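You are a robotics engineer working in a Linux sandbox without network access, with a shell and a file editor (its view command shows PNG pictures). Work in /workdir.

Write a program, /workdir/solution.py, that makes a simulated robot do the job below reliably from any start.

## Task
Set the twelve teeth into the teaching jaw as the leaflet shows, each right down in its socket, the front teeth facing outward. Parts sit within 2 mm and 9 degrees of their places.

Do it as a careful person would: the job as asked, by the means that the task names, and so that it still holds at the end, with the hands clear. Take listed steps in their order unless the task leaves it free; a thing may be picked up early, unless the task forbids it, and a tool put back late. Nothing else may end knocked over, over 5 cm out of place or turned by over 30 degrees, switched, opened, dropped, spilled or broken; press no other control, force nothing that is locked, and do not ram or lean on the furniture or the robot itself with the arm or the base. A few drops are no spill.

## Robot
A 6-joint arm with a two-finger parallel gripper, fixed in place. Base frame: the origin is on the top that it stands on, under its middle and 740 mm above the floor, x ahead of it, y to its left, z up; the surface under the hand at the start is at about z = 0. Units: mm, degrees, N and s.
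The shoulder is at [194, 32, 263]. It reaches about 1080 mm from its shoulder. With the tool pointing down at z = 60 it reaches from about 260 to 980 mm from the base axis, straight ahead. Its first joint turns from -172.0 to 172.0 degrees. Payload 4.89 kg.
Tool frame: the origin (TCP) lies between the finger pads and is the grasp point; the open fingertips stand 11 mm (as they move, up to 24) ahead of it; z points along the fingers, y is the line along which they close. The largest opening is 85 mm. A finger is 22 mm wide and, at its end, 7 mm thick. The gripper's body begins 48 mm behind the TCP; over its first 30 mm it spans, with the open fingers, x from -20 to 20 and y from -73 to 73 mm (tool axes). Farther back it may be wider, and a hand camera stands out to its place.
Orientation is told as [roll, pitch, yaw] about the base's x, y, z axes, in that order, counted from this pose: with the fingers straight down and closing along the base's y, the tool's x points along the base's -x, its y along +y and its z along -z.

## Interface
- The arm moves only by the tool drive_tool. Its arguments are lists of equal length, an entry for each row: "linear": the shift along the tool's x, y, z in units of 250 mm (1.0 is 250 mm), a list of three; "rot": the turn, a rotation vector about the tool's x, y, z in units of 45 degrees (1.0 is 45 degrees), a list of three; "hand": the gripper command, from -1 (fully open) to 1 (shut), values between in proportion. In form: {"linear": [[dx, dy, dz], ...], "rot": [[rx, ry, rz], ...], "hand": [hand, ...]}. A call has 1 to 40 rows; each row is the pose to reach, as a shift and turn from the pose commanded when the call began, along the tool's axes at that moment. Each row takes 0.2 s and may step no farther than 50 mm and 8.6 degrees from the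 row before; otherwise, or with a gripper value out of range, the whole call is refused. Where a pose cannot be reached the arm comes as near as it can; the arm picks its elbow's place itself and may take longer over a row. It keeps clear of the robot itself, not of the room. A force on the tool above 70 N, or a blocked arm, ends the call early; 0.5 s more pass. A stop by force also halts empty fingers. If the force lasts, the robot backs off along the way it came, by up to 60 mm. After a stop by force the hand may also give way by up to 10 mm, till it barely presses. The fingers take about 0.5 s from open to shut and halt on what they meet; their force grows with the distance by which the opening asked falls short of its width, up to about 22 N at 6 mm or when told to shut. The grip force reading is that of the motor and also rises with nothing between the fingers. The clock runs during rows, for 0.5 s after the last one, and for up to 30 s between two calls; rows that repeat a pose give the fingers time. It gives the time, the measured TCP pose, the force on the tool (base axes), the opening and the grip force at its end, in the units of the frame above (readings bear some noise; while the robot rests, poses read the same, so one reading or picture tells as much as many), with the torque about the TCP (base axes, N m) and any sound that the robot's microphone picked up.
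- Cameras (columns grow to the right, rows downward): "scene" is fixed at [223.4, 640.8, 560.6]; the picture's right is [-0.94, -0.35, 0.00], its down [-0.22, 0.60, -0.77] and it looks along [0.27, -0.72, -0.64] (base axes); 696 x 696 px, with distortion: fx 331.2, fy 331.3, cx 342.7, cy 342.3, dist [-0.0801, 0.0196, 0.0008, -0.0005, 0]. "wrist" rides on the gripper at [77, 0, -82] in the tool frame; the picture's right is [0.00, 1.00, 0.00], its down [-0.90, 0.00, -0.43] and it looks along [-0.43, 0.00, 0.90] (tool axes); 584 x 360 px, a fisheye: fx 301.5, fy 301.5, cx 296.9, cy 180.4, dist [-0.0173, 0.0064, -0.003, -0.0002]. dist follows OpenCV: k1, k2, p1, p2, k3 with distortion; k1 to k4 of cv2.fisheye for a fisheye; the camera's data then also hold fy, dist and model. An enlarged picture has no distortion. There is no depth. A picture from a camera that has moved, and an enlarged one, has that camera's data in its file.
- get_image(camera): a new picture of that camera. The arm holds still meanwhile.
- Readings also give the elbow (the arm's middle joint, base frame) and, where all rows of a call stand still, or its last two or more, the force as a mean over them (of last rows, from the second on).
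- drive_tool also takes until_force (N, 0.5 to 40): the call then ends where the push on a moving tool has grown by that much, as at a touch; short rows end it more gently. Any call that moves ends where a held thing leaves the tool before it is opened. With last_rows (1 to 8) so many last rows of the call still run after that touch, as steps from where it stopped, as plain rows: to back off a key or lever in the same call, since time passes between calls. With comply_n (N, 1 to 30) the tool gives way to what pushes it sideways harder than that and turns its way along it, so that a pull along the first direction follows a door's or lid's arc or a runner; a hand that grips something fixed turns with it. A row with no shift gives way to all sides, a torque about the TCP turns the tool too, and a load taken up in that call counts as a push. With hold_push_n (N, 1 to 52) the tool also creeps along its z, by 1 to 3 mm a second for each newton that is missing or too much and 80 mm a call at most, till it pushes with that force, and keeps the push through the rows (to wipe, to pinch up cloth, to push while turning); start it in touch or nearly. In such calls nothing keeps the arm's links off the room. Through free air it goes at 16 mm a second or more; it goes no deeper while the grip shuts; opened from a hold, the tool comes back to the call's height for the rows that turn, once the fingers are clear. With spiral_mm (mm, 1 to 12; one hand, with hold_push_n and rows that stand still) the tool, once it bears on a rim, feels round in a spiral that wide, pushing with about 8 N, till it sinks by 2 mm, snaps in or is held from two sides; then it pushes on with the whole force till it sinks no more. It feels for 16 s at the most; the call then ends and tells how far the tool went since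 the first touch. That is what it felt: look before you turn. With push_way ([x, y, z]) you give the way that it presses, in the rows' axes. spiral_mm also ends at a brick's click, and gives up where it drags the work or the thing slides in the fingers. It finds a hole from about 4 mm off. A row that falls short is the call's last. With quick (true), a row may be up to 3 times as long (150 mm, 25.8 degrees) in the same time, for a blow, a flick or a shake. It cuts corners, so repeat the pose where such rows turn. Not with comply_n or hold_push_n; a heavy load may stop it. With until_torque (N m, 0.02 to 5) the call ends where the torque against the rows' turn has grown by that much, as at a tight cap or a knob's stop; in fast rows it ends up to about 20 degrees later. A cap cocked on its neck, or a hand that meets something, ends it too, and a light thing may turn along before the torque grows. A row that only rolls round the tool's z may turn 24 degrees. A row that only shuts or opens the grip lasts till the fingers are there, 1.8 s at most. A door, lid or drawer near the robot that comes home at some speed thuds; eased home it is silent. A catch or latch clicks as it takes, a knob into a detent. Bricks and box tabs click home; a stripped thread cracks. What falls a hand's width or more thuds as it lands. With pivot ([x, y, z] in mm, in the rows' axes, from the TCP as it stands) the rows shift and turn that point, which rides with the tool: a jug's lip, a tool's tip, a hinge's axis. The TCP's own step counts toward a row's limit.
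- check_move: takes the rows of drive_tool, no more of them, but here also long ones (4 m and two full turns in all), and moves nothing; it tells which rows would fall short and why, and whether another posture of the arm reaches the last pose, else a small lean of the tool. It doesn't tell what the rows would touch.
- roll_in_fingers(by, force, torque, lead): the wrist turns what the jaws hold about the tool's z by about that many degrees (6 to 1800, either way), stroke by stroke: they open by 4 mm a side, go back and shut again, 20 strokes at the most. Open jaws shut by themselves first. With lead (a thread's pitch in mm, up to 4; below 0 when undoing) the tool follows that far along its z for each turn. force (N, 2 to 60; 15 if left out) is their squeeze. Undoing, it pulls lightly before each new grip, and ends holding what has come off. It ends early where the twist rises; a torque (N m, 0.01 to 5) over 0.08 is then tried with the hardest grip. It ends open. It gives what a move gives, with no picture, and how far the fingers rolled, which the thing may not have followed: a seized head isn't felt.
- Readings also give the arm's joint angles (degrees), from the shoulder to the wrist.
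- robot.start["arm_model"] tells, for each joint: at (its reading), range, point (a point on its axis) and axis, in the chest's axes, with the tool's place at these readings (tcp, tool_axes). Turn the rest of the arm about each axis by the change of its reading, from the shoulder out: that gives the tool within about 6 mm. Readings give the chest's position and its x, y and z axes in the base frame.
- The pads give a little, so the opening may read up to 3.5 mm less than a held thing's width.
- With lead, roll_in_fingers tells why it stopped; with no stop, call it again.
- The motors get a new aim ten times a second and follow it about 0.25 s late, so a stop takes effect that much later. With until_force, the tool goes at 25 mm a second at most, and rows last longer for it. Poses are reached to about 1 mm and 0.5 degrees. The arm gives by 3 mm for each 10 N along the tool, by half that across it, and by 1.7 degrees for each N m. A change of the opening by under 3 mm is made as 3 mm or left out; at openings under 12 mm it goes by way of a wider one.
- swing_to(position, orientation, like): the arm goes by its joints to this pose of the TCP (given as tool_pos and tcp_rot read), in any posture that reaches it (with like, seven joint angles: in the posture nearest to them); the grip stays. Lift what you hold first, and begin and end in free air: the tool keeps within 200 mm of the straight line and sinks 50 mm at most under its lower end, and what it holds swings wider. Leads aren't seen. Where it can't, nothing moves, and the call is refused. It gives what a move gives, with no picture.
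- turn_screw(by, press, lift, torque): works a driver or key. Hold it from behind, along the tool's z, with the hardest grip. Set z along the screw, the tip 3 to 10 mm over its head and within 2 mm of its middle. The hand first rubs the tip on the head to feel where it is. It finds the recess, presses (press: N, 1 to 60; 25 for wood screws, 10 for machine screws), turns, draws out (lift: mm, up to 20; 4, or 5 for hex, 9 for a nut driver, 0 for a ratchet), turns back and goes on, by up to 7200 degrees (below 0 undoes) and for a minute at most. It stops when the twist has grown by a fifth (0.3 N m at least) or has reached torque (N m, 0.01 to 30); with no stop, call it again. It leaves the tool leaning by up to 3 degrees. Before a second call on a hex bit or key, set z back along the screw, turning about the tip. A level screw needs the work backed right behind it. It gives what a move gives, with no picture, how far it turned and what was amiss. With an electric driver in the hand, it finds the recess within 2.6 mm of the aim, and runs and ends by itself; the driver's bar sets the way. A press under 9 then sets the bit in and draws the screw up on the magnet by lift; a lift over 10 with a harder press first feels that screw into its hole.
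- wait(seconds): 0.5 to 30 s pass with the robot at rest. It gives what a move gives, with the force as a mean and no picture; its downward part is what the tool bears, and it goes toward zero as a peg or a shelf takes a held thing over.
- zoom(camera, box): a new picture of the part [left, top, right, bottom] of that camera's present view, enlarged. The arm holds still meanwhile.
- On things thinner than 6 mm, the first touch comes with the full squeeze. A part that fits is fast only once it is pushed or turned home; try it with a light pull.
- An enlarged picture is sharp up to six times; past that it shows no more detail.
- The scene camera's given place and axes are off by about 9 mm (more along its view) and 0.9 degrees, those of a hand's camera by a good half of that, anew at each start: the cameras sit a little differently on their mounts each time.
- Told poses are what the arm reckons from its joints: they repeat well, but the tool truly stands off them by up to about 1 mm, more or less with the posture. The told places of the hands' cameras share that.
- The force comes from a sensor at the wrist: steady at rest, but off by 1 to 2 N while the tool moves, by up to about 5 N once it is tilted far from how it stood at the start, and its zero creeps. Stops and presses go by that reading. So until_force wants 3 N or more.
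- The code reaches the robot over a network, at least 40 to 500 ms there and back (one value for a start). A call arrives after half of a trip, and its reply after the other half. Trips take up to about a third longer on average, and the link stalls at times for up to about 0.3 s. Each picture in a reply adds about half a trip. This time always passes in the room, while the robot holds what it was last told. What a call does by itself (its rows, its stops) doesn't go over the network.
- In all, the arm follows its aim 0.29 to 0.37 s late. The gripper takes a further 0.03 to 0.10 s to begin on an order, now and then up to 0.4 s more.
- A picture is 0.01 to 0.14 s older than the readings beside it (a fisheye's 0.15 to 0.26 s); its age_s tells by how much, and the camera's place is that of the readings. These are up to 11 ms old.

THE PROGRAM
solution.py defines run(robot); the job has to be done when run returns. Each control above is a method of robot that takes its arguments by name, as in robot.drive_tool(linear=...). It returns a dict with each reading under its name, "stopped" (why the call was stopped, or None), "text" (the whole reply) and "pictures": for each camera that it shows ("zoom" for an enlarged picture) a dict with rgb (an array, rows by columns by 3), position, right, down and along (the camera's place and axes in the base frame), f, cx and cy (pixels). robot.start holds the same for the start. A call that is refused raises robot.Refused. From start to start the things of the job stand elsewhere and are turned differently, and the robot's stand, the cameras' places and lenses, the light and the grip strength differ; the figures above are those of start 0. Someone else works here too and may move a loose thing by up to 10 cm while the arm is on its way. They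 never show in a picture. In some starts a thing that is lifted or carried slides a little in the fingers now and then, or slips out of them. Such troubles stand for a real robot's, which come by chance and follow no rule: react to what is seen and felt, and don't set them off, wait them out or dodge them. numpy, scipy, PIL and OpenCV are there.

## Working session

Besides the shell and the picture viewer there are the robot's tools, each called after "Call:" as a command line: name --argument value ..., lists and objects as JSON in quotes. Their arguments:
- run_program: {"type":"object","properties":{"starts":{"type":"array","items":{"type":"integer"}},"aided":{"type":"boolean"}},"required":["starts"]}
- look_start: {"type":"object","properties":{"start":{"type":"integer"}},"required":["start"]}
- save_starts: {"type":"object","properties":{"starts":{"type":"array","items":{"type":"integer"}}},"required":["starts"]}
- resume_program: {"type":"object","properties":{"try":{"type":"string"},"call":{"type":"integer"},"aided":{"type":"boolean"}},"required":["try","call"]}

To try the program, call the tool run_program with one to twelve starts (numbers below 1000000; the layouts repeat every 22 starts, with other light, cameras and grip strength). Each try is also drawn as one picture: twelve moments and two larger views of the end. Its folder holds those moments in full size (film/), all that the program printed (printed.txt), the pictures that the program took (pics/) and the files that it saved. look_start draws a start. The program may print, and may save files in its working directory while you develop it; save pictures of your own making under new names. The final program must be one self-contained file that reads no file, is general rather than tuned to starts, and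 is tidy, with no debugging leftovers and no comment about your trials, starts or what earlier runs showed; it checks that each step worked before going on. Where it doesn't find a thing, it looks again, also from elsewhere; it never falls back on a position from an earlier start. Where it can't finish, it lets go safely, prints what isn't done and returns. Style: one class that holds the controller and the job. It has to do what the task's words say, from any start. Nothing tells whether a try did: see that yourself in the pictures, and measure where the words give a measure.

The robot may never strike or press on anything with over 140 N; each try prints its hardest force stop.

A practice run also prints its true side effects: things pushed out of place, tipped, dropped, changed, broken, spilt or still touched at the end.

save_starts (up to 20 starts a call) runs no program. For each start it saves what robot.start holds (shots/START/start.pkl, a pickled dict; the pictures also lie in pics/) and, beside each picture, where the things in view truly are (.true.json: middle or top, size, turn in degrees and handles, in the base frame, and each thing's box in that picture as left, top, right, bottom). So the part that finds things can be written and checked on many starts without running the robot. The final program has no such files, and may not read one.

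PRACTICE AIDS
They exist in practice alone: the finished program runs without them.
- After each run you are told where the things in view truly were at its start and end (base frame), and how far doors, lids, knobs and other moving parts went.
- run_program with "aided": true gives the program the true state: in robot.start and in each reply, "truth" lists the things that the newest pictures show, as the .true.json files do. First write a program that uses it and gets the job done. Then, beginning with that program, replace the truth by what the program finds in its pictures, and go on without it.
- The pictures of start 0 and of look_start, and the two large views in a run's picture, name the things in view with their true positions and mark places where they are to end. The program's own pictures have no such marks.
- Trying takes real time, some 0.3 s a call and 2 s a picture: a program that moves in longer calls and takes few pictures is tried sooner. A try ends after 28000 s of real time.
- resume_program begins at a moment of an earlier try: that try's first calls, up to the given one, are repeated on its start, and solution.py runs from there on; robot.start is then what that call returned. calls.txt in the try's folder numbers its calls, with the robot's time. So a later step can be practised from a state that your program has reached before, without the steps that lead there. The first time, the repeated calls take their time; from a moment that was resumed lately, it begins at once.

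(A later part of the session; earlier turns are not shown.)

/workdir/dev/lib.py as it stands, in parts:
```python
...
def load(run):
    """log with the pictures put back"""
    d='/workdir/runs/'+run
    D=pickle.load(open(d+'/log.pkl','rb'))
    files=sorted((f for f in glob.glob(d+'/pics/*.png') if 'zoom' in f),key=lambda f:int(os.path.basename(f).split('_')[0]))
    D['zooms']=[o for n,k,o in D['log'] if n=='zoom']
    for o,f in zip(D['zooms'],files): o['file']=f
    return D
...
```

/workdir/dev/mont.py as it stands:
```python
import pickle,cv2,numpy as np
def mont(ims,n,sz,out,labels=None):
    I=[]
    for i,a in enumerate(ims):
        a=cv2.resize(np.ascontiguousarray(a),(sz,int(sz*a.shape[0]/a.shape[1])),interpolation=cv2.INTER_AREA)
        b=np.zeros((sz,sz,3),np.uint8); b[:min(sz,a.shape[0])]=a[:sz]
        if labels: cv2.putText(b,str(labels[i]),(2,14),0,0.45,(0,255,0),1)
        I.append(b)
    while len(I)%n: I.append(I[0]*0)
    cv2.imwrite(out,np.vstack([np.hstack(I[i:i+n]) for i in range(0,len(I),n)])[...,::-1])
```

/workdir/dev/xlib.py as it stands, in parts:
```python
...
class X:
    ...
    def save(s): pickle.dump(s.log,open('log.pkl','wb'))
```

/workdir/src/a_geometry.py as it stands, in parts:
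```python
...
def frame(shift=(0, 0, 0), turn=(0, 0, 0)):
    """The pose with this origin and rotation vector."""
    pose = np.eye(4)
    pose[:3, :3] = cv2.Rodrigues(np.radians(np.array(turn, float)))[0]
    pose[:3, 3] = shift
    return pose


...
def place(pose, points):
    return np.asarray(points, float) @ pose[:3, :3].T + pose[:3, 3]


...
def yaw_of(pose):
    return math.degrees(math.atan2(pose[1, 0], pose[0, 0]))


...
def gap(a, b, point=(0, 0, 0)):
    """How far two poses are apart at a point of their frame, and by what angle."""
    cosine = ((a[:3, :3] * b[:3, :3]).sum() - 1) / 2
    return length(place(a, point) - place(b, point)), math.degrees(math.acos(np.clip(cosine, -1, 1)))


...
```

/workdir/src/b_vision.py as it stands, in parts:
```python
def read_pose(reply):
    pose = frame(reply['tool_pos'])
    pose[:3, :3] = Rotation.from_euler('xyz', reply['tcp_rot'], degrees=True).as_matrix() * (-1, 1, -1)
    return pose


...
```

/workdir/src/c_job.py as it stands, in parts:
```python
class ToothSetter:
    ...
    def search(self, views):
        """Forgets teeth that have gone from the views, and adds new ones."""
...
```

Call:
run_program --starts '[114,119,121,123,125,126,130,131]' --aided true

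```text
start 114: the program ran to its end; ended at 1731 s after 575 calls; force stops 0; side effects: none; picture: runs/028_start114/film.png
truly, at the start (base frame, mm): teaching jaw middle [576.0, -146.0, 43.0], turned -166.0 degrees; model incisor middle [451.0, 32.0, 24.0], turned -118.0 degrees; model incisor middle [471.0, -10.0, 36.0], turned 82.0 degrees; model incisor middle [852.0, 54.0, 24.0], turned 4.0 degrees; model incisor middle [666.0, 95.0, 6.0], turned -22.0 degrees; model canine middle [209.0, -237.0, 27.0], turned 26.0 degrees; model canine middle [536.0, 36.0, 39.0], turned 67.0 degrees; model premolar middle [641.0, 12.0, 34.0], turned 59.0 degrees; model premolar middle [907.0, -82.0, 22.0], turned -123.0 degrees; model premolar middle [558.0, -24.0, 34.0], turned 178.0 degrees; model premolar middle [188.0, -201.0, 22.0], turned 87.0 degrees; model molar middle [812.0, -108.0, 34.0], turned 84.0 degrees; model molar middle [264.0, -306.0, 13.0], turned 23.0 degrees; tooth board middle [537.0, -78.0, 14.0], turned -166.0 degrees
truly, at the end (base frame, mm): teaching jaw middle [576.0, -146.0, 43.0], turned -166.0 degrees; model incisor middle [551.0, -87.0, 54.0], turned -151.0 degrees; model incisor middle [570.0, -82.0, 54.0], turned -179.0 degrees; model incisor middle [537.0, -100.0, 54.0], turned -122.0 degrees; model incisor middle [588.0, -87.0, 54.0], turned 152.0 degrees; model canine middle [605.0, -99.0, 57.0], turned 136.0 degrees; model canine middle [528.0, -119.0, 57.0], turned -106.0 degrees; model premolar middle [634.0, -136.0, 52.0], turned 124.0 degrees; model premolar middle [620.0, -117.0, 52.0], turned -52.0 degrees; model premolar middle [520.0, -165.0, 52.0], turned 85.0 degrees; model premolar middle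 [523.0, -141.0, 52.0], turned -99.0 degrees; model molar middle [519.0, -195.0, 52.0], turned 88.0 degrees; model molar middle [649.0, -160.0, 52.0], turned 120.0 degrees; tooth board middle [537.0, -78.0, 14.0], turned -166.0 degrees; leaflet middle [562.0, -375.0, 133.0], turned -168.0 degrees
Trouble: the arm stopped on its way: stopped in row 12: the held thing left the tool; the commanded pose is no
Trouble: the fingers touched something on their way to a premolar.
Trouble: the arm stopped on its way: stopped in row 20: the held thing left the tool; the commanded pose is no
cpu 98 seated 12

start 119: the program ran to its end; ended at 1123 s after 458 calls; force stops 0; side effects: none; picture: runs/028_start119/film.png
truly, at the start (base frame, mm): teaching jaw middle [501.0, -205.0, 43.0], turned -43.0 degrees; model incisor middle [459.0, -38.0, 36.0], turned -112.0 degrees; model incisor middle [552.0, -24.0, 24.0], turned 145.0 degrees; model incisor middle [331.0, 126.0, 24.0], turned -130.0 degrees; model incisor middle [352.0, -228.0, 24.0], turned 53.0 degrees; model canine middle [539.0, -377.0, 39.0], turned -139.0 degrees; model canine middle [873.0, -298.0, 11.0], turned -134.0 degrees; model premolar middle [672.0, -249.0, 35.0], turned -102.0 degrees; model premolar middle [375.0, 21.0, 35.0], turned 97.0 degrees; model premolar middle [667.0, -468.0, 35.0], turned 154.0 degrees; model premolar middle [808.0, -423.0, 23.0], turned -72.0 degrees; model molar middle [270.0, -96.0, 34.0], turned -116.0 degrees; model molar middle [734.0, -370.0, 34.0], turned -43.0 degrees; leaflet middle [646.0, 78.0, 133.0], turned -48.0 degrees; tooth board middle [503.0, -203.0, 14.0], turned -43.0 degrees
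truly, at the end (base frame, mm): teaching jaw middle [501.0, -205.0, 43.0], turned -43.0 degrees; model incisor middle [483.0, -263.0, 54.0], turned 1.0 degrees; model incisor middle [450.0, -245.0, 54.0], turned -56.0 degrees; model incisor middle [465.0, -258.0, 54.0], turned -30.0 degrees; model incisor middle [444.0, -226.0, 54.0], turned -86.0 degrees; model canine middle [505.0, -260.0, 57.0], turned 15.0 degrees; model canine middle [446.0, -206.0, 57.0], turned -102.0 degrees; model premolar middle [452.0, -183.0, 53.0], turned -109.0 degrees; model premolar middle [461.0, -162.0, 53.0], turned -113.0 degrees; model premolar middle [547.0, -242.0, 53.0], turned -152.0 degrees; model premolar middle [526.0, -252.0, 53.0], turned -154.0 degrees; model molar middle [473.0, -135.0, 52.0], turned 63.0 degrees; model molar middle [572.0, -227.0, 52.0], turned -149.0 degrees; tooth board middle [503.0, -203.0, 14.0], turned -43.0 degrees; leaflet middle [646.0, 78.0, 133.0], turned -48.0 degrees
Trouble: the fingers touched something on their way to a molar.
cpu 51 seated 12

start 121: the program ran to its end; ended at 1047 s after 426 calls; force stops 0; side effects: none; picture: runs/028_start121/film.png
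truly, at the start (base frame, mm): teaching jaw middle [584.0, -9.0, 43.0], turned -72.0 degrees; model incisor middle [665.0, 236.0, 24.0], turned -15.0 degrees; model incisor middle [827.0, 32.0, 24.0], turned 64.0 degrees; model incisor middle [906.0, 201.0, 24.0], turned 122.0 degrees; model incisor middle [887.0, 80.0, 24.0], turned 129.0 degrees; model canine middle [359.0, 8.0, 39.0], turned -69.0 degrees; model canine middle [570.0, 227.0, 9.0], turned 11.0 degrees; model premolar middle [459.0, 111.0, 22.0], turned 38.0 degrees; model premolar middle [786.0, 260.0, 34.0], turned -116.0 degrees; model premolar middle [367.0, -230.0, 22.0], turned 156.0 degrees; model premolar middle [333.0, -28.0, 34.0], turned 13.0 degrees; model molar middle [772.0, 308.0, 22.0], turned -68.0 degrees; model molar middle [308.0, -204.0, 13.0], turned 94.0 degrees
truly, at the end (base frame, mm): teaching jaw middle [584.0, -9.0, 43.0], turned -72.0 degrees; model incisor middle [524.0, -1.0, 54.0], turned -115.0 degrees; model incisor middle [541.0, -51.0, 54.0], turned -29.0 degrees; model incisor middle [521.0, -19.0, 54.0], turned -84.0 degrees; model incisor middle [526.0, -38.0, 54.0], turned -59.0 degrees; model canine middle [561.0, -58.0, 57.0], turned -13.0 degrees; model canine middle [536.0, 17.0, 57.0], turned -131.0 degrees; model premolar middle [552.0, 33.0, 52.0], turned 42.0 degrees; model premolar middle [570.0, 49.0, 52.0], turned -143.0 degrees; model premolar middle [607.0, -63.0, 52.0], turned -1.0 degrees; model premolar middle [583.0, -62.0, 52.0], turned 174.0 degrees; model molar middle [636.0, -63.0, 52.0], turned -178.0 degrees; model molar middle [594.0, 65.0, 52.0], turned -146.0 degrees; tooth board middle [603.0, 46.0, 14.0], turned -149.0 degrees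; leaflet middle [753.0, -200.0, 133.0], turned -147.0 degrees
cpu 45 seated 12

start 123: the program ran to its end; ended at 1597 s after 526 calls; force stops 0; side effects: none; picture: runs/028_start123/film.png
truly, at the start (base frame, mm): teaching jaw middle [524.0, -269.0, 43.0], turned 177.0 degrees; model incisor middle [725.0, -416.0, 9.0], turned -39.0 degrees; model incisor middle [694.0, -366.0, 36.0], turned -21.0 degrees; model incisor middle [887.0, -242.0, 24.0], turned -67.0 degrees; model incisor middle [670.0, -149.0, 24.0], turned -72.0 degrees; model canine middle [167.0, -342.0, 27.0], turned -141.0 degrees; model canine middle [242.0, -361.0, 39.0], turned 89.0 degrees; model premolar middle [550.0, -394.0, 22.0], turned -104.0 degrees; model premolar middle [812.0, -197.0, 34.0], turned 142.0 degrees; model premolar middle [180.0, -241.0, 14.0], turned -175.0 degrees; model premolar middle [142.0, -296.0, 22.0], turned 101.0 degrees; model molar middle [883.0, -306.0, 22.0], turned 83.0 degrees; model molar middle [339.0, -388.0, 22.0], turned -163.0 degrees; leaflet middle [519.0, -540.0, 133.0], turned 174.0 degrees; tooth board middle [524.0, -272.0, 14.0], turned 177.0 degrees
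truly, at the end (base frame, mm): teaching jaw middle [524.0, -269.0, 43.0], turned 177.0 degrees; model incisor middle [501.0, -213.0, 54.0], turned -140.0 degrees; model incisor middle [554.0, -216.0, 54.0], turned 134.0 degrees; model incisor middle [518.0, -204.0, 54.0], turned -171.0 degrees; model incisor middle [537.0, -205.0, 54.0], turned 162.0 degrees; model canine middle [566.0, -233.0, 57.0], turned 119.0 degrees; model canine middle [487.0, -229.0, 57.0], turned -124.0 degrees; model premolar middle [465.0, -270.0, 52.0], turned 67.0 degrees; model premolar middle [583.0, -277.0, 52.0], turned -74.0 degrees; model premolar middle [575.0, -254.0, 52.0], turned 110.0 degrees; model premolar middle [475.0, -249.0, 52.0], turned 63.0 degrees; model molar middle [590.0, -305.0, 52.0], turned 103.0 degrees; model molar middle [455.0, -297.0, 52.0], turned -109.0 degrees; tooth board middle [524.0, -272.0, 14.0], turned 177.0 degrees; leaflet middle [519.0, -540.0, 133.0], turned 174.0 degrees
Trouble: the arm stopped on its way: stopped in row 15: the held thing left the tool; the commanded pose is no
cpu 94 seated 12

start 125: the program ran to its end; ended at 994 s after 402 calls; force stops 0; side effects: none; picture: runs/028_start125/film.png
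truly, at the start (base frame, mm): teaching jaw middle [474.0, -257.0, 43.0], turned -20.0 degrees; model incisor middle [730.0, -273.0, 36.0], turned -110.0 degrees; model incisor middle [599.0, -432.0, 36.0], turned -64.0 degrees; model incisor middle [838.0, -281.0, 24.0], turned 174.0 degrees; model incisor middle [849.0, -350.0, 24.0], turned 152.0 degrees; model canine middle [267.0, -156.0, 27.0], turned -105.0 degrees; model canine middle [176.0, -359.0, 39.0], turned 168.0 degrees; model premolar middle [283.0, -204.0, 34.0], turned 52.0 degrees; model premolar middle [643.0, -216.0, 22.0], turned 111.0 degrees; model premolar middle [323.0, -408.0, 34.0], turned 158.0 degrees; model premolar middle [157.0, -400.0, 22.0], turned 92.0 degrees; model molar middle [710.0, -457.0, 34.0], turned 86.0 degrees; model molar middle [98.0, -293.0, 22.0], turned -104.0 degrees
truly, at the end (base frame, mm): teaching jaw middle [474.0, -257.0, 43.0], turned -20.0 degrees; model incisor middle [461.0, -320.0, 54.0], turned -7.0 degrees; model incisor middle [430.0, -299.0, 54.0], turned -64.0 degrees; model incisor middle [443.0, -314.0, 54.0], turned -34.0 degrees; model incisor middle [480.0, -317.0, 54.0], turned 23.0 degrees; model canine middle [423.0, -279.0, 57.0], turned -79.0 degrees; model canine middle [498.0, -306.0, 57.0], turned 39.0 degrees; model premolar middle [420.0, -232.0, 52.0], turned 89.0 degrees; model premolar middle [421.0, -256.0, 52.0], turned -86.0 degrees; model premolar middle [515.0, -291.0, 52.0], turned 47.0 degrees; model premolar middle [530.0, -272.0, 52.0], turned 51.0 degrees; model molar middle [549.0, -249.0, 52.0], turned 54.0 degrees; model molar middle [421.0, -203.0, 52.0], turned -94.0 degrees; tooth board middle [472.0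, -322.0, 14.0], turned 171.0 degrees; leaflet middle [497.0, -590.0, 133.0], turned 169.0 degrees
cpu 41 seated 12

start 126: the program ran to its end; ended at 1009 s after 404 calls; force stops 0; side effects: none; picture: runs/028_start126/film.png
truly, at the start (base frame, mm): teaching jaw middle [526.0, -104.0, 43.0], turned 178.0 degrees; model incisor middle [906.0, -219.0, 24.0], turned -15.0 degrees; model incisor middle [788.0, -248.0, 36.0], turned 84.0 degrees; model incisor middle [688.0, -23.0, 6.0], turned -112.0 degrees; model incisor middle [789.0, -45.0, 24.0], turned -112.0 degrees; model canine middle [506.0, -347.0, 27.0], turned 59.0 degrees; model canine middle [561.0, -264.0, 39.0], turned -132.0 degrees; model premolar middle [606.0, -295.0, 22.0], turned 16.0 degrees; model premolar middle [673.0, -245.0, 34.0], turned 99.0 degrees; model premolar middle [331.0, -319.0, 22.0], turned 62.0 degrees; model premolar middle [169.0, -336.0, 22.0], turned 73.0 degrees; model molar middle [856.0, -72.0, 34.0], turned -129.0 degrees; model molar middle [251.0, -303.0, 34.0], turned -100.0 degrees; tooth board middle [534.0, -178.0, 14.0], turned -176.0 degrees
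truly, at the end (base frame, mm): teaching jaw middle [526.0, -104.0, 43.0], turned 178.0 degrees; model incisor middle [555.0, -50.0, 54.0], turned 135.0 degrees; model incisor middle [537.0, -40.0, 54.0], turned 164.0 degrees; model incisor middle [501.0, -48.0, 54.0], turned -138.0 degrees; model incisor middle [518.0, -40.0, 54.0], turned -169.0 degrees; model canine middle [566.0, -67.0, 57.0], turned 119.0 degrees; model canine middle [487.0, -64.0, 57.0], turned -124.0 degrees; model premolar middle [585.0, -111.0, 52.0], turned -73.0 degrees; model premolar middle [576.0, -89.0, 52.0], turned 112.0 degrees; model premolar middle [476.0, -84.0, 52.0], turned 64.0 degrees; model premolar middle [467.0, -106.0, 52.0], turned 69.0 degrees; model molar middle [592.0, -139.0, 52.0], turned -76.0 degrees; model molar middle [457.0, -134.0, 52.0], turned -108.0 degrees; tooth board middle [534.0, -178.0, 14.0], turned -176.0 degrees
cpu 37 seated 12

start 130: the program ran to its end; ended at 1209 s after 476 calls; force stops 0; side effects: none; picture: runs/028_start130/film.png
truly, at the start (base frame, mm): teaching jaw middle [443.0, -385.0, 43.0], turned -20.0 degrees; model incisor middle [441.0, -520.0, 24.0], turned 75.0 degrees; model incisor middle [765.0, -504.0, 24.0], turned 27.0 degrees; model incisor middle [818.0, -473.0, 24.0], turned -65.0 degrees; model incisor middle [662.0, -324.0, 24.0], turned 143.0 degrees; model canine middle [296.0, -275.0, 39.0], turned -163.0 degrees; model canine middle [193.0, -506.0, 10.0], turned -11.0 degrees; model premolar middle [273.0, -394.0, 34.0], turned 166.0 degrees; model premolar middle [802.0, -533.0, 22.0], turned 31.0 degrees; model premolar middle [96.0, -328.0, 22.0], turned -130.0 degrees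; model premolar middle [267.0, -449.0, 34.0], turned -5.0 degrees; model molar middle [686.0, -322.0, 13.0], turned 156.0 degrees; model molar middle [248.0, -241.0, 34.0], turned -60.0 degrees; tooth board middle [443.0, -399.0, 14.0], turned 166.0 degrees; leaflet middle [422.0, -686.0, 133.0], turned 171.0 degrees
truly, at the end (base frame, mm): teaching jaw middle [443.0, -385.0, 43.0], turned -20.0 degrees; model incisor middle [430.0, -448.0, 54.0], turned -8.0 degrees; model incisor middle [412.0, -441.0, 54.0], turned -33.0 degrees; model incisor middle [399.0, -427.0, 54.0], turned -64.0 degrees; model incisor middle [449.0, -445.0, 54.0], turned 22.0 degrees; model canine middle [467.0, -434.0, 57.0], turned 38.0 degrees; model canine middle [393.0, -407.0, 57.0], turned -79.0 degrees; model premolar middle [390.0, -383.0, 52.0], turned -86.0 degrees; model premolar middle [500.0, -401.0, 52.0], turned 51.0 degrees; model premolar middle [389.0, -360.0, 52.0], turned -91.0 degrees; model premolar middle [484.0, -419.0, 52.0], turned 46.0 degrees; model molar middle [391.0, -331.0, 52.0], turned 85.0 degrees; model molar middle [518.0, -378.0, 52.0], turned -126.0 degrees; tooth board middle [443.0, -399.0, 14.0], turned 166.0 degrees; leaflet middle [422.0, -686.0, 133.0], turned 171.0 degrees
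Trouble: the fingers did not close on the canine as planned.
cpu 91 seated 12

start 131: the program ran to its end; ended at 1155 s after 431 calls; force stops 0; side effects: none; picture: runs/028_start131/film.png
truly, at the start (base frame, mm): teaching jaw middle [504.0, -232.0, 43.0], turned 125.0 degrees; model incisor middle [849.0, -302.0, 24.0], turned 81.0 degrees; model incisor middle [805.0, -437.0, 24.0], turned -91.0 degrees; model incisor middle [809.0, -195.0, 24.0], turned -129.0 degrees; model incisor middle [744.0, -445.0, 24.0], turned -174.0 degrees; model canine middle [292.0, -196.0, 39.0], turned 50.0 degrees; model canine middle [276.0, -374.0, 39.0], turned -17.0 degrees; model premolar middle [238.0, -420.0, 22.0], turned -38.0 degrees; model premolar middle [495.0, -426.0, 22.0], turned 42.0 degrees; model premolar middle [378.0, -416.0, 22.0], turned -165.0 degrees; model premolar middle [165.0, -310.0, 34.0], turned 141.0 degrees; model molar middle [858.0, -321.0, 14.0], turned -173.0 degrees; model molar middle [108.0, -385.0, 14.0], turned -159.0 degrees; tooth board middle [495.0, -300.0, 14.0], turned 176.0 degrees; leaflet middle [426.0, -563.0, 133.0], turned 178.0 degrees
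truly, at the end (base frame, mm): teaching jaw middle [504.0, -232.0, 43.0], turned 125.0 degrees; model incisor middle [563.0, -222.0, 54.0], turned 83.0 degrees; model incisor middle [562.0, -203.0, 54.0], turned 112.0 degrees; model incisor middle [551.0, -187.0, 54.0], turned 140.0 degrees; model incisor middle [533.0, -179.0, 54.0], turned 169.0 degrees; model canine middle [558.0, -242.0, 57.0], turned 66.0 degrees; model canine middle [512.0, -178.0, 57.0], turned -176.0 degrees; model premolar middle [535.0, -282.0, 52.0], turned 55.0 degrees; model premolar middle [467.0, -186.0, 52.0], turned -164.0 degrees; model premolar middle [547.0, -263.0, 52.0], turned -121.0 degrees; model premolar middle [489.0, -181.0, 52.0], turned -168.0 degrees; model molar middle [516.0, -306.0, 52.0], turned -129.0 degrees; model molar middle [438.0, -195.0, 52.0], turned -161.0 degrees; tooth board middle [495.0, -300.0, 14.0], turned 176.0 degrees; leaflet middle [426.0, -563.0, 133.0], turned 178.0 degrees
cpu 43 seated 12
```

```bash
cd /workdir && python3 dev/sum.py 028
```

```text
== 028_start114 calls 576 found 15 plans mh79 m12 m12 p10 p10 pH56 p10 ph81 p10 pT136 p52 c16 c24 i20 i21 i24 ih97 i24
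   218 PRINT Trouble: the arm stopped on its way: stopped in row 12: the held thing left the tool; the commanded pose is now the measured one.
   227 rim 0.48 271.00 (-0.00 -2.86 -0.00) 1.79
   248 rim 0.53 206.00 (1.79 -1.13 -0.00) 0.13
   320 PRINT Trouble: the fingers touched something on their way to a premolar.
   388 PRINT Trouble: the arm stopped on its way: stopped in row 20: the held thing left the tool; the commanded pose is now the measured one.
   own: 12 seated, worst 0.6 mm 3.3 deg; truth worst 1.1 mm tilt 0 yaw 2 jaw z 49.7
== 028_start119 calls 459 found 13 plans m50 m12 mH57 m12 p10 p10 p10 p10 ch110 c16 c16 i20 i21 i22 i22
   158 PRINT Trouble: the fingers touched something on their way to a molar.
   421 held 0.79 0.79 81.00 (0.72 -0.31 2.44) (-0.06 -0.89 0.41)
   own: 12 seated, worst 0.7 mm 2.2 deg; truth worst 1.3 mm tilt 0 yaw 3 jaw z 50.2
== 028_start121 calls 427 found 12 plans m12 mh115 m12 p10 p10 p17 p10 ch88 c16 c16 i20 i22 i23 i24
   164 sink (0.42 0.81 6.30) stopped in row 15: the force o (0.10 -0.10 1.50)
   177 grip 32.30 33.60 (0.69 0.21) (-0.70 -0.80 2.20)
   own: 12 seated, worst 0.6 mm 1.0 deg; truth worst 1.1 mm tilt 0 yaw 1 jaw z 50.1
== 028_start123 calls 527 found 15 plans m12 m12 p10 p10 p10 pT105 p63 p54 c16 c16 i20 i21 i23 iT177 ih96 i23
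   241 PRINT Trouble: the arm stopped on its way: stopped in row 15: the held thing left the tool; the commanded pose is now the measured one.
   416 nudge (760.77 -405.34 32.32) (727.88 -417.31 32.32) 15.00
   436 nudge (738.33 -407.35 33.18) (709.20 -417.95 33.18) 30.00
   own: 12 seated, worst 0.5 mm 2.4 deg; truth worst 1.2 mm tilt 0 yaw 2 jaw z 50.3
== 028_start125 calls 403 found 12 plans m12 mH52 m12 p10 p10 p10 p10 c16 c35 i20 i21 i24 i21
   402 jaw 0.52 344.00 (-0.36 0.16 -0.00) 0.06
   own: 12 seated, worst 0.9 mm 1.9 deg; truth worst 1.6 mm tilt 0 yaw 1 jaw z 50.5
== 028_start126 calls 405 found 12 plans m12 m12 p10 p10 p10 p10 c16 c16 i20 i21 i22 ih97 i23
   194 jaw 0.95 116.00 (0.29 1.04 0.00) 0.03
   234 jaw 0.96 174.00 (0.27 0.97 0.00) 0.00
   own: 12 seated, worst 0.8 mm 1.7 deg; truth worst 1.7 mm tilt 1 yaw 1 jaw z 50.0
== 028_start130 calls 477 found 13 plans m12 mH80 m12 p14 p24 p10 p10 cT90 c16 cT111 ch76 c16 i20 i25 i21 i23
   293 grip 0.00 19.80 (0.65 0.22) (0.70 -0.60 1.10)
   295 PRINT Trouble: the fingers did not close on the canine as planned.
   own: 12 seated, worst 0.6 mm 1.3 deg; truth worst 1.4 mm tilt 0 yaw 1 jaw z 50.2
== 028_start131 calls 432 found 12 plans mT80 mT120 m45 m44 p10 p10 p10 p10 c16 c16 i20 i21 i23 i24
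   own: 12 seated, worst 0.6 mm 0.9 deg; truth worst 1.1 mm tilt 0 yaw 2 jaw z 50.2
```

View /workdir/runs/028_start114/film.png

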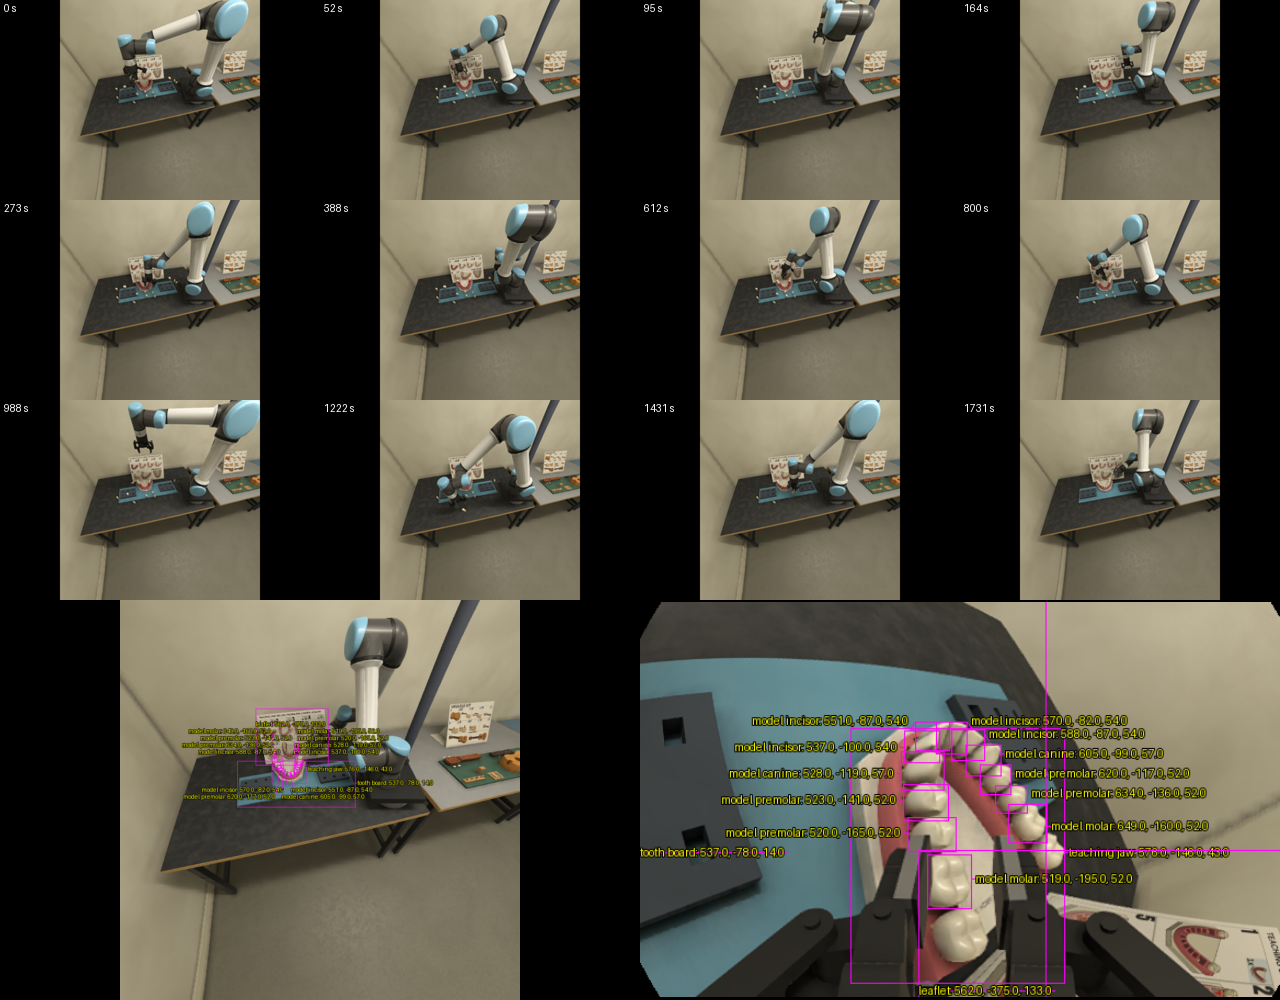

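```bash
cd /workdir && cat dev/show.py; for r in "114 205 260" "114 310 325" "114 378 392" "119 150 162" "123 232 243" "130 270 300"; do set -- $r; echo "== $1"; awk -v a=$2 -v b=$3 '$1>=a && $1<=b' runs/028_start$1/notes.txt | cut -c1-150; done
```

```text
exec(open('/workdir/dev/lib.py').read())
D=load(sys.argv[1]); a,b=int(sys.argv[2]),int(sys.argv[3]); ims=[];lab=[]; quiet=len(sys.argv)>4
kind=None
for i,(n,k,o) in enumerate(D['log']):
    for N in D['notes']:
        if N['call']==i and N['w'][0] in('plan','found'): kind=N['w'][1]
    if not a<=i<=b: continue
    if n=='zoom':
        v=view_of(o,D['state']['error']); im=u8(np.float32(rgb_of(o))/255,.75)
        for N in D['notes']:
            if N['call']==i and 'pose' in N and N['w'][0]!='plan':
                kd=N.get('kind') or [M['w'][1] for M in D['notes'] if M['w'][0] in('plan','found') and (M['call']<i or M is N)][-1]
                dots(im,v,place(N['pose'],tooth_outline(kd,v,N['pose'],2.)[0]),(0,255,0),1.2)
        ims.append(im); lab.append(i)
    elif not quiet: print(i,n[:5],len(k.get('hand',[])),k.get('until_force',''),o.get('tool_pos'),o.get('tcp_rot'),o.get('opening'),o.get('ft_force'),(o.get('stopped') or '')[:70])
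n=min(6,len(ims)); mont(ims[:36],n,min(480,1680//n),'m1.png',lab)
== 114
210 jaw 0.81 197.00 (0.04 0.39 0.00) 0.11
210 check 0.84 (0.91 0.77) (0.21 0.23 0.62) (0.09 -0.17 0.37)
210 plan premolar 9.87 socket 23.20 36.20 0.24
214 hover premolar 0.89 0.30 0.42 90.00
216 grip 22.40 23.20 (0.16 0.37) (0.30 0.00 0.90)
218 PRINT Trouble: the arm stopped on its way: stopped in row 12: the held thing left the tool; the commanded pose is now the measured one.
227 jaw 0.93 315.00 (-0.06 -0.25 0.00) -0.10
227 rim 0.48 271.00 (-0.00 -2.86 -0.00) 1.79
236 rim 0.82 345.00 (0.73 0.15 -0.00) 0.07
248 rim 0.81 803.00 (3.09 -2.80 -0.00) 0.01
248 rim 0.53 206.00 (1.79 -1.13 -0.00) 0.13
256 found premolar 0.83 0.37 3
256 plan premolar 9.85 socket 23.20 36.20 0.17
260 hover premolar 0.84 0.14 0.39 90.00
== 114
313 jaw 0.91 184.00 (-0.34 0.19 0.00) 0.01
313 check 0.88 (0.94 0.83) (0.00 0.34 0.31) (-0.22 -0.07 0.11)
313 plan premolar 81.01 11 20.40 33.40 21.31
318 hover premolar 0.92 0.12 0.30 92.00
320 PRINT Trouble: the fingers touched something on their way to a premolar.
== 114
378 jaw 0.80 153.00 (0.05 0.09 0.00) -0.05
378 check 0.83 (0.93 0.73) (-0.45 0.25 0.41) (0.38 -0.09 -0.58)
378 plan premolar 136.26 0 20.40 28.40 8.84
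383 hover premolar 0.83 0.14 0.24 93.00
386 grip 20.40 20.40 (0.21 0.38) (-0.60 0.30 0.50)
388 PRINT Trouble: the arm stopped on its way: stopped in row 20: the held thing left the tool; the commanded pose is now the measured one.
== 119
150 found incisor 0.84 0.44 3
150 plan molar 50.29 socket 30.40 43.40 30.40
156 hover molar 0.82 0.09 0.56 137.00
158 PRINT Trouble: the fingers touched something on their way to a molar.
== 123
233 jaw 0.87 191.00 (0.04 -0.07 -0.00) 0.11
233 check 0.89 (0.97 0.82) (-0.36 -0.17 0.07) (-0.18 -0.27 -0.12)
233 plan premolar 9.82 socket 23.20 36.20 0.03
237 hover premolar 0.95 0.31 0.30 90.00
239 grip 22.40 23.20 (0.67 0.38) (-0.10 -0.60 0.00)
241 PRINT Trouble: the arm stopped on its way: stopped in row 15: the held thing left the tool; the commanded pose is now the measured one.
== 130
271 hover premolar 0.96 0.24 0.43 74.00
273 grip 22.80 23.20 (0.79 0.47) (0.60 0.30 0.50)
277 slid 0.91 (1.06 0.77)
277 held 0.91 0.91 86.00 (-0.31 0.45 -0.91) (-0.75 -0.09 -0.15)
277 jaw 0.87 92.00 (-0.25 0.38 -0.00) -0.17
279 slid 0.92 (0.13 0.28)
279 held 0.91 0.91 86.00 (0.07 0.06 0.05) (-0.04 -0.07 0.04)
280 sink (-0.17 -0.30 -1.05) None (0.60 0.80 1.00)
286 jaw 0.70 215.00 (0.18 -0.15 -0.00) 0.10
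286 check 0.90 (0.93 0.87) (-0.01 -0.34 -0.03) (-0.19 0.04 0.88)
286 plan canine 90.47 0 19.80 32.80 23.36
290 hover canine 0.83 0.06 3.23 102.00
293 grip 0.00 19.80 (0.65 0.22) (0.70 -0.60 1.10)
295 PRINT Trouble: the fingers did not close on the canine as planned.
```

```bash
cd /workdir && python3 dev/show.py 028_start119 156 158 && cp m1.png m2.png; python3 dev/show.py 028_start114 318 320; cp m1.png m3.png; python3 dev/show.py 028_start114 383 388;cp m1.png m4.png; python3 dev/show.py 028_start130 290 295; python3 - <<'E'
from PIL import Image
ims=[Image.open(f'/workdir/m{i}.png') for i in (2,3,4,1)]
W=sum(i.width for i in ims); o=Image.new('RGB',(W,max(i.height for i in ims))); x=0
for i in ims: o.paste(i,(x,0)); x+=i.width
o.save('/workdir/m5.png')
E
```

```text
157 drive 16 4 [268.0, -103.3, 83.9] [0.0, -29.9, 63.8] 43.2 [-1.1, -0.1, 1.4] 
158 drive 11  [268.0, -103.2, 83.9] [0.0, -29.9, 63.8] 43.2 [-1.1, 0.0, 1.6] 
319 drive 20 4 [731.3, -215.8, 41.2] [0.8, 21.4, -165.7] 32.8 [0.3, -0.6, 1.2] stopped in row 19: the force on the tool changed by as much as was ask
320 drive 13  [731.5, -216.4, 119.3] [0.8, 21.4, -165.7] 32.8 [0.0, -0.3, 0.5] 
384 drive 20 4 [744.6, -213.3, 30.5] [-0.1, -8.6, -166.2] 28.8 [-0.7, 0.2, 0.9] 
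385 drive 2 4 [744.6, -213.2, 30.6] [0.4, -8.7, -165.8] 28.8 [-0.4, 0.1, 0.4] 
386 drive 3  [744.6, -213.2, 30.6] [0.4, -8.7, -165.8] 20.4 [-0.6, 0.3, 0.5] 
387 drive 12  [744.8, -212.7, 123.9] [0.4, -8.7, -165.8] 20.4 [-0.6, 0.5, 0.0] 
388 drive 20  [587.8, 159.7, 125.0] [0.4, -7.8, -42.8] 0.0 [-0.1, 0.2, 0.5] stopped in row 20: the held thing left the tool; the commanded pose is
291 drive 20 4 [190.5, -525.3, 33.1] [-3.3, 23.0, -101.7] 32.4 [0.7, 0.2, 1.1] 
292 drive 4 4 [190.5, -524.4, 29.2] [-3.3, 23.0, -101.7] 32.4 [0.6, -0.6, 0.8] 
293 drive 3  [190.5, -524.4, 29.1] [-3.3, 23.0, -101.7] 0.0 [0.7, -0.6, 1.1] 
294 drive 3  [190.5, -524.4, 29.1] [-3.3, 23.0, -101.7] 32.7 [0.8, -0.5, 1.0] 
295 drive 13  [195.5, -525.2, 119.7] [-3.3, 23.0, -101.7] 32.7 [0.6, -0.2, -0.2] 
```

View /workdir/m5.png

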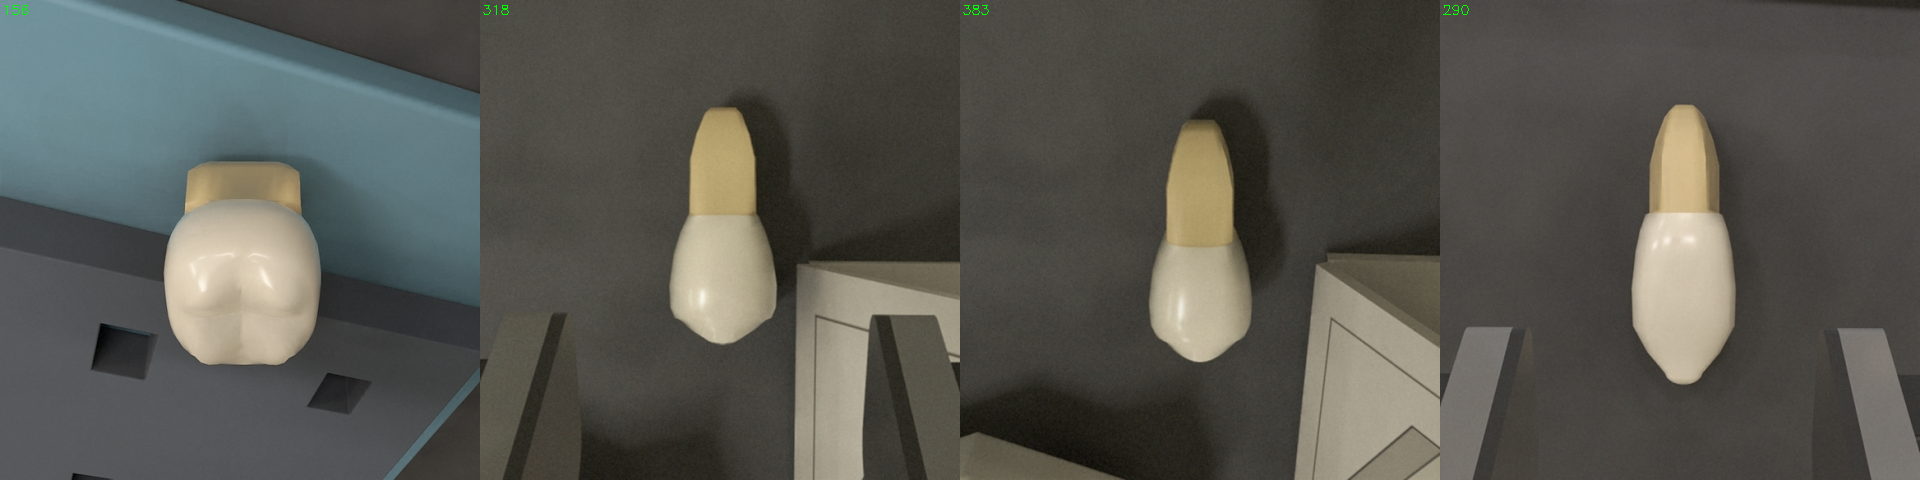

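```bash
cd /workdir && python3 - <<'E'
exec(open('/workdir/dev/lib.py').read())
D=load('028_start119'); print(D['log'][157][2]['text'][:900]); print(D['log'][157][1]['linear'][-1], D['log'][156][2]['tool_pos'] if 'tool_pos' in D['log'][156][2] else D['log'][155][2]['tool_pos'])
print(D['log'][158][2]['text'][:500]); print(D['log'][158][1]['linear'][-1])
D=load('028_start130')
for i in range(280,330):
    for t in D['log'][i][2].get('truth') or []:
        if 'canine' in t['name'] and t['centre'][1]<-400: print(i,t['centre'],t['yaw'],t['tilt'])
D=load('028_start114')
last=None
for i in range(0,575):
    for t in D['log'][i][2].get('truth') or []:
        if 'leaflet' in t['name'] and (t['centre'],t['yaw'])!=last: last=(t['centre'],t['yaw']); print(i,t['centre'],t['yaw'],t['size'])
for S in D['scenes'][::3]+[D['state']]: print(place(S['leaflet'],(0,97.5,0)),yaw_of(S['leaflet']),S['board'][:3,3],yaw_of(S['board']))
E
```

```text
time_s: 393.9
tool_pos: [268.0, -103.3, 83.9]
tcp_rot: [0.0, -29.9, 63.8]
ft_force: [-1.1, -0.1, 1.4]
ft_torque: [-0.15, -0.13, -0.05]
opening: 43.2
grasp_force: 0.1
joint angles: [-84.6, -6.1, 0.0, 158.7, 126.5, 74.9, -151.9]
elbow: [63.0, 46.0, 686.0]
out of reach, approached as far as the arm can: row 9 (row 9: the arm would meet the robot's body; short by 4.0 mm and 0.0 degrees)
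joints allow a turn about the tool's z of: [0.0, -20.0]
chest position: [-0.1, -0.1, 263.1]
chest axes: [[1.0, 0.0, 0.0], [0.0, 1.0, 0.0], [0.0, 0.0, 1.0]]
[0.11739764543365834, -0.0018346480616207828, 0.1984827435635615] [266.7, -102.3, 118.5]
time_s: 394.8
tool_pos: [268.0, -103.2, 83.9]
tcp_rot: [0.0, -29.9, 63.8]
ft_force: [-1.1, 0.0, 1.6]
ft_torque: [-0.16, -0.12, -0.05]
opening: 43.2
grasp_force: 0.1
joint angles: [-84.6, -6.1, 0.0, 158.7, 126.5, 74.9, -151.9]
elbow: [63.0, 46.0, 686.0]
out of reach, approached as far as the arm can: row 1 (row 1: the arm would meet the robot's body; short by 8.0 mm and 0.0 degrees)
joints allow a turn about the tool's z of: [0.0, -20.0]
chest position: [-0.1, -0.1, 263.1]
chest axes: [[1.0, 0.0,
[-0.06970207725210333, 0.003086873656393891, -0.11696243763191669]
280 [193.0, -506.0, 10.0] -11.0 83
281 [193.0, -506.0, 10.0] -11.0 83
282 [193.0, -506.0, 10.0] -11.0 83
283 [193.0, -506.0, 10.0] -11.0 83
284 [193.0, -506.0, 10.0] -11.0 83
285 [193.0, -506.0, 10.0] -11.0 83
286 [193.0, -506.0, 10.0] -11.0 83
287 [193.0, -506.0, 10.0] -11.0 83
288 [193.0, -506.0, 10.0] -11.0 83
289 [193.0, -506.0, 10.0] -11.0 83
290 [193.0, -506.0, 10.0] -11.0 83
291 [266.0, -516.0, 9.0] 147.0 83
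292 [266.0, -516.0, 9.0] 147.0 83
293 [266.0, -516.0, 9.0] 147.0 83
294 [266.0, -516.0, 9.0] 147.0 83
295 [266.0, -516.0, 9.0] 147.0 83
296 [266.0, -516.0, 9.0] 147.0 83
297 [266.0, -516.0, 9.0] 147.0 83
298 [266.0, -516.0, 9.0] 147.0 83
299 [266.0, -516.0, 9.0] 147.0 83
300 [266.0, -516.0, 9.0] 147.0 83
301 [266.0, -516.0, 9.0] 147.0 83
302 [266.0, -516.0, 9.0] 147.0 83
303 [266.0, -516.0, 9.0] 147.0 83
304 [266.0, -516.0, 9.0] 147.0 83
305 [266.0, -516.0, 9.0] 147.0 83
306 [266.0, -516.0, 9.0] 147.0 83
307 [266.0, -516.0, 9.0] 147.0 83
308 [266.0, -516.0, 9.0] 147.0 83
309 [266.0, -516.0, 9.0] 147.0 83
310 [266.0, -516.0, 9.0] 147.0 83
311 [266.0, -516.0, 9.0] 147.0 83
312 [266.0, -516.0, 9.0] 147.0 83
313 [266.0, -516.0, 9.0] 147.0 83
314 [266.0, -516.0, 9.0] 147.0 83
315 [266.0, -516.0, 9.0] 147.0 83
316 [266.0, -516.0, 9.0] 147.0 83
317 [266.0, -516.0, 9.0] 147.0 83
318 [266.0, -516.0, 9.0] 147.0 83
319 [266.0, -516.0, 9.0] 147.0 83
320 [266.0, -516.0, 9.0] 147.0 83
321 [468.0, -432.0, 119.0] 38.0 1
321 [266.0, -516.0, 9.0] 147.0 83
322 [467.0, -433.0, 119.0] 38.0 1
322 [266.0, -516.0, 9.0] 147.0 83
323 [467.0, -433.0, 119.0] 38.0 1
323 [266.0, -516.0, 9.0] 147.0 83
324 [467.0, -433.0, 84.0] 38.0 0
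324 [266.0, -516.0, 9.0] 147.0 83
325 [467.0, -433.0, 84.0] 38.0 0
325 [266.0, -516.0, 9.0] 147.0 83
326 [467.0, -434.0, 57.0] 38.0 0
326 [266.0, -516.0, 9.0] 147.0 83
327 [467.0, -434.0, 57.0] 38.0 0
327 [266.0, -516.0, 9.0] 147.0 83
328 [467.0, -434.0, 57.0] 38.0 0
328 [266.0, -516.0, 9.0] 147.0 83
329 [467.0, -434.0, 57.0] 38.0 0
329 [266.0, -516.0, 9.0] 147.0 83
3 [565.0, -367.0, 133.0] -166.0 [420.0, 193.0, 265.0]
254 [564.0, -368.0, 133.0] -166.0 [420.0, 193.0, 265.0]
255 [563.0, -370.0, 133.0] -167.0 [420.0, 193.0, 265.0]
257 [562.0, -370.0, 133.0] -167.0 [420.0, 193.0, 265.0]
319 [562.0, -373.0, 133.0] -167.0 [420.0, 193.0, 265.0]
320 [562.0, -375.0, 133.0] -168.0 [420.0, 193.0, 265.0]
[ 564.55 -368.46   -0.26] -166.093174432174 [536.91 -77.28  -0.26] -165.5655543655022
[ 564.55 -368.46   -0.26] -166.093174432174 [536.91 -77.28  -0.26] -165.5655543655022
[ 477.36 -390.04   -0.26] -166.1739214209274 [536.88 -77.5   -0.26] -165.55278261717515
[ 563.05 -376.66   -0.26] -167.9670778056721 [536.85 -77.45  -0.26] -165.5558436186184
[ 563.05 -376.66   -0.26] -167.9670778056721 [536.85 -77.45  -0.26] -165.5558436186184
[ 563.05 -376.66   -0.26] -167.9670778056721 [536.85 -77.45  -0.26] -165.5558436186184
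[ 563.05 -376.66   -0.26] -167.9670778056721 [536.85 -77.45  -0.26] -165.5558436186184
```

```bash
cd /workdir && cat dev/lib.py; cat dev/h6.py; python3 - <<'E'
exec(open('/workdir/dev/lib.py').read())
import re
G=[]
for d in sorted(glob.glob('/workdir/runs/02[2-8]*')):
    try: D=pickle.load(open(d+'/log.pkl','rb'))
    except Exception: continue
    T=None
    for i,(n,k,o) in enumerate(D['log']):
        if n=='drive_tool':
            goal=T@frame(np.array(k['linear'][-1])*250,np.array(k['rot'][-1])*45)
            g=gap(goal,read_pose(o))
            if not o['stopped']:
                m=re.search('out of reach.*',o['text'])
                if m or g[0]>4 or g[1]>2.5: print(d[-12:],i,np.round(g,1),o['joint angles'],m and m.group()[40:150], [k for k in o if 'reach' in k])
                else: G.append(g)
        if n in('drive_tool','start'): T=read_pose(o)
print(len(G),np.percentile(G,[50,99,100],axis=0))
E
```

```text
import sys,pickle,json,glob,time
sys.path.insert(0,'/workdir/dev')
from mont import mont
for _f in sorted(glob.glob('/workdir/src/[a-c]_*.py')): exec(compile(open(_f).read(),_f,'exec'))
np.set_printoptions(precision=2,suppress=True,linewidth=160)
def things(s):
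    th={}
    for c in ('scene','wrist'):
        for t in json.load(open(f'/workdir/shots/{s}/pics/000_{c}.true.json'))['things']: th[(t['name'],tuple(t['centre']))]=t
    return list(th.values())
import os
def load(run):
    """log with the pictures put back"""
    d='/workdir/runs/'+run
    D=pickle.load(open(d+'/log.pkl','rb'))
    files=sorted((f for f in glob.glob(d+'/pics/*.png') if 'zoom' in f),key=lambda f:int(os.path.basename(f).split('_')[0]))
    D['zooms']=[o for n,k,o in D['log'] if n=='zoom']
    for o,f in zip(D['zooms'],files): o['file']=f
    return D
def rgb_of(o): return cv2.imread(o['file'])[...,::-1].copy()
def view_of(o,error=np.eye(4),white=None):
    p=o['pictures']['zoom']; told=camera_pose(p)
    v=Record(told=told,camera=told@error,f=p['f'],centre=np.array([p['cx'],p['cy']]),colour=cv2.GaussianBlur(np.float32(rgb_of(o))/255,(0,0),.8),hand=[])
    if white is not None: add_layers(v,white)
    return v
def u8(a,g=1):
    a=np.uint8(255*np.clip(a,0,1)**g); return np.ascontiguousarray(np.dstack([a]*3) if a.ndim==2 else a)
def dots(im,view,pts,col=(0,255,0),r=1):
    for p in project(view,pts)[0]:
        if abs(p).max()<1e4: cv2.circle(im,(int(round(p[0]*16)),int(round(p[1]*16))),int(r*16),col,-1,cv2.LINE_AA,4)
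exec(open('/workdir/dev/offl.py').read().split("if __name__")[0])
def why(j,q):
    J=joints_for(q); c,f,w=arm_balls(J); hand=carried(q,hand_outline()); b=j.hand_balls(q)
    print(q[:3,3].round(),J.round(),'j%.0f self %.0f %.0f upper %s furn %s low %.0f hand %s'%(joint_slack(J),ball_gap(np.vstack([hand,w]),c)-9,ball_gap(hand,f)-7,[round(clearance(c,[s],99)) for s in j.tall],[round(clearance(np.vstack([f,w]),[s],99)) for s in j.furniture],lowest(b)-j.safe_height,[round(clearance(b,[s],99)) for s in j.furniture]))
if __name__=='__main__':
    D=load(sys.argv[1]); j=job_from(D,D['scenes'][0])
    for i in range(int(sys.argv[2]),int(sys.argv[3])+1):
        n,k,o=D['log'][i]
        if n!='zoom': j.reading=o; print(i,end=' '); why(j,read_pose(o))
s/022_start6 28 [190.   47.3] [-105.9, -5.9, 0.0, 138.2, 131.6, 85.4, -3.6] rm can: row 6 (row 6: the arm would meet the robot's body; short by 7.0 mm and 2.0 degrees) ['out of reach, approached as far as the arm can']
s/022_start6 35 [9.2 0.3] [-58.0, 27.2, 0.0, 131.5, 158.4, 90.0, -58.1] None []
s/022_start6 64 [6.6 0.2] [-60.2, 22.3, 0.0, 146.0, 175.7, 77.1, -149.4] None []
s/022_start6 82 [10.7  0.2] [-57.0, 27.6, 0.0, 131.2, 158.6, 89.9, -47.2] None []
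/025_start45 157 [146.2  15.3] [-107.1, -0.4, 0.0, 135.2, 134.9, 86.8, 90.7] rm can: row 8 (row 8: the arm would meet the robot's body; short by 3.0 mm and 1.0 degrees) ['out of reach, approached as far as the arm can']
/025_start45 158 [203.6  45.2] [-107.1, -0.3, 0.0, 135.2, 134.8, 86.8, 90.7] rm can: row 1 (row 1: the arm would meet the robot's body; short by 35.0 mm and 3.0 degrees) ['out of reach, approached as far as the arm can']
/025_start45 173 [4.3 0.8] [-87.2, 30.3, 0.0, 116.6, 182.7, 123.2, -18.1] None []
/025_start45 174 [4.2 0.9] [-94.6, -13.6, 0.0, 109.0, 120.4, 118.2, 46.2] None []
/026_start10 49 [5.7 0.4] [-106.1, -10.1, 0.0, 135.9, 156.2, 133.7, -130.2] rm can: row 19 (row 19: the arm would meet the robot's body; short by 3.0 mm and 0.0 degrees) ['out of reach, approached as far as the arm can']
/026_start10 50 [55.1  0.4] [-106.1, -10.1, 0.0, 135.9, 156.2, 133.7, -130.2] rm can: row 1 (row 1: the arm would meet the robot's body; short by 8.0 mm and 0.0 degrees) ['out of reach, approached as far as the arm can']
/026_start10 51 [57.6  0.4] [-106.1, -10.1, 0.0, 135.9, 156.2, 133.7, -130.2] rm can: row 1 (row 1: the arm would meet the robot's body; short by 29.0 mm and 0.0 degrees) ['out of reach, approached as far as the arm can']
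/027_start54 38 [4.  0.5] [-71.4, 1.1, 0.0, 107.1, 83.1, 94.5, -9.8] None []
/027_start63 45 [43.6  4.4] [-106.1, -15.2, 0.0, 127.6, 120.7, 67.2, 111.4] rm can: row 15 (row 15: the arm would meet the robot's body; short by 9.0 mm and 1.0 degrees) ['out of reach, approached as far as the arm can']
028_start119 157 [23.1  0.1] [-84.6, -6.1, 0.0, 158.7, 126.5, 74.9, -151.9] rm can: row 9 (row 9: the arm would meet the robot's body; short by 4.0 mm and 0.0 degrees) ['out of reach, approached as far as the arm can']
028_start119 158 [34.   0.1] [-84.6, -6.1, 0.0, 158.7, 126.5, 74.9, -151.9] rm can: row 1 (row 1: the arm would meet the robot's body; short by 8.0 mm and 0.0 degrees) ['out of reach, approached as far as the arm can']
7450 [[0.63 0.25]
 [2.12 0.56]
 [3.55 1.05]]
```

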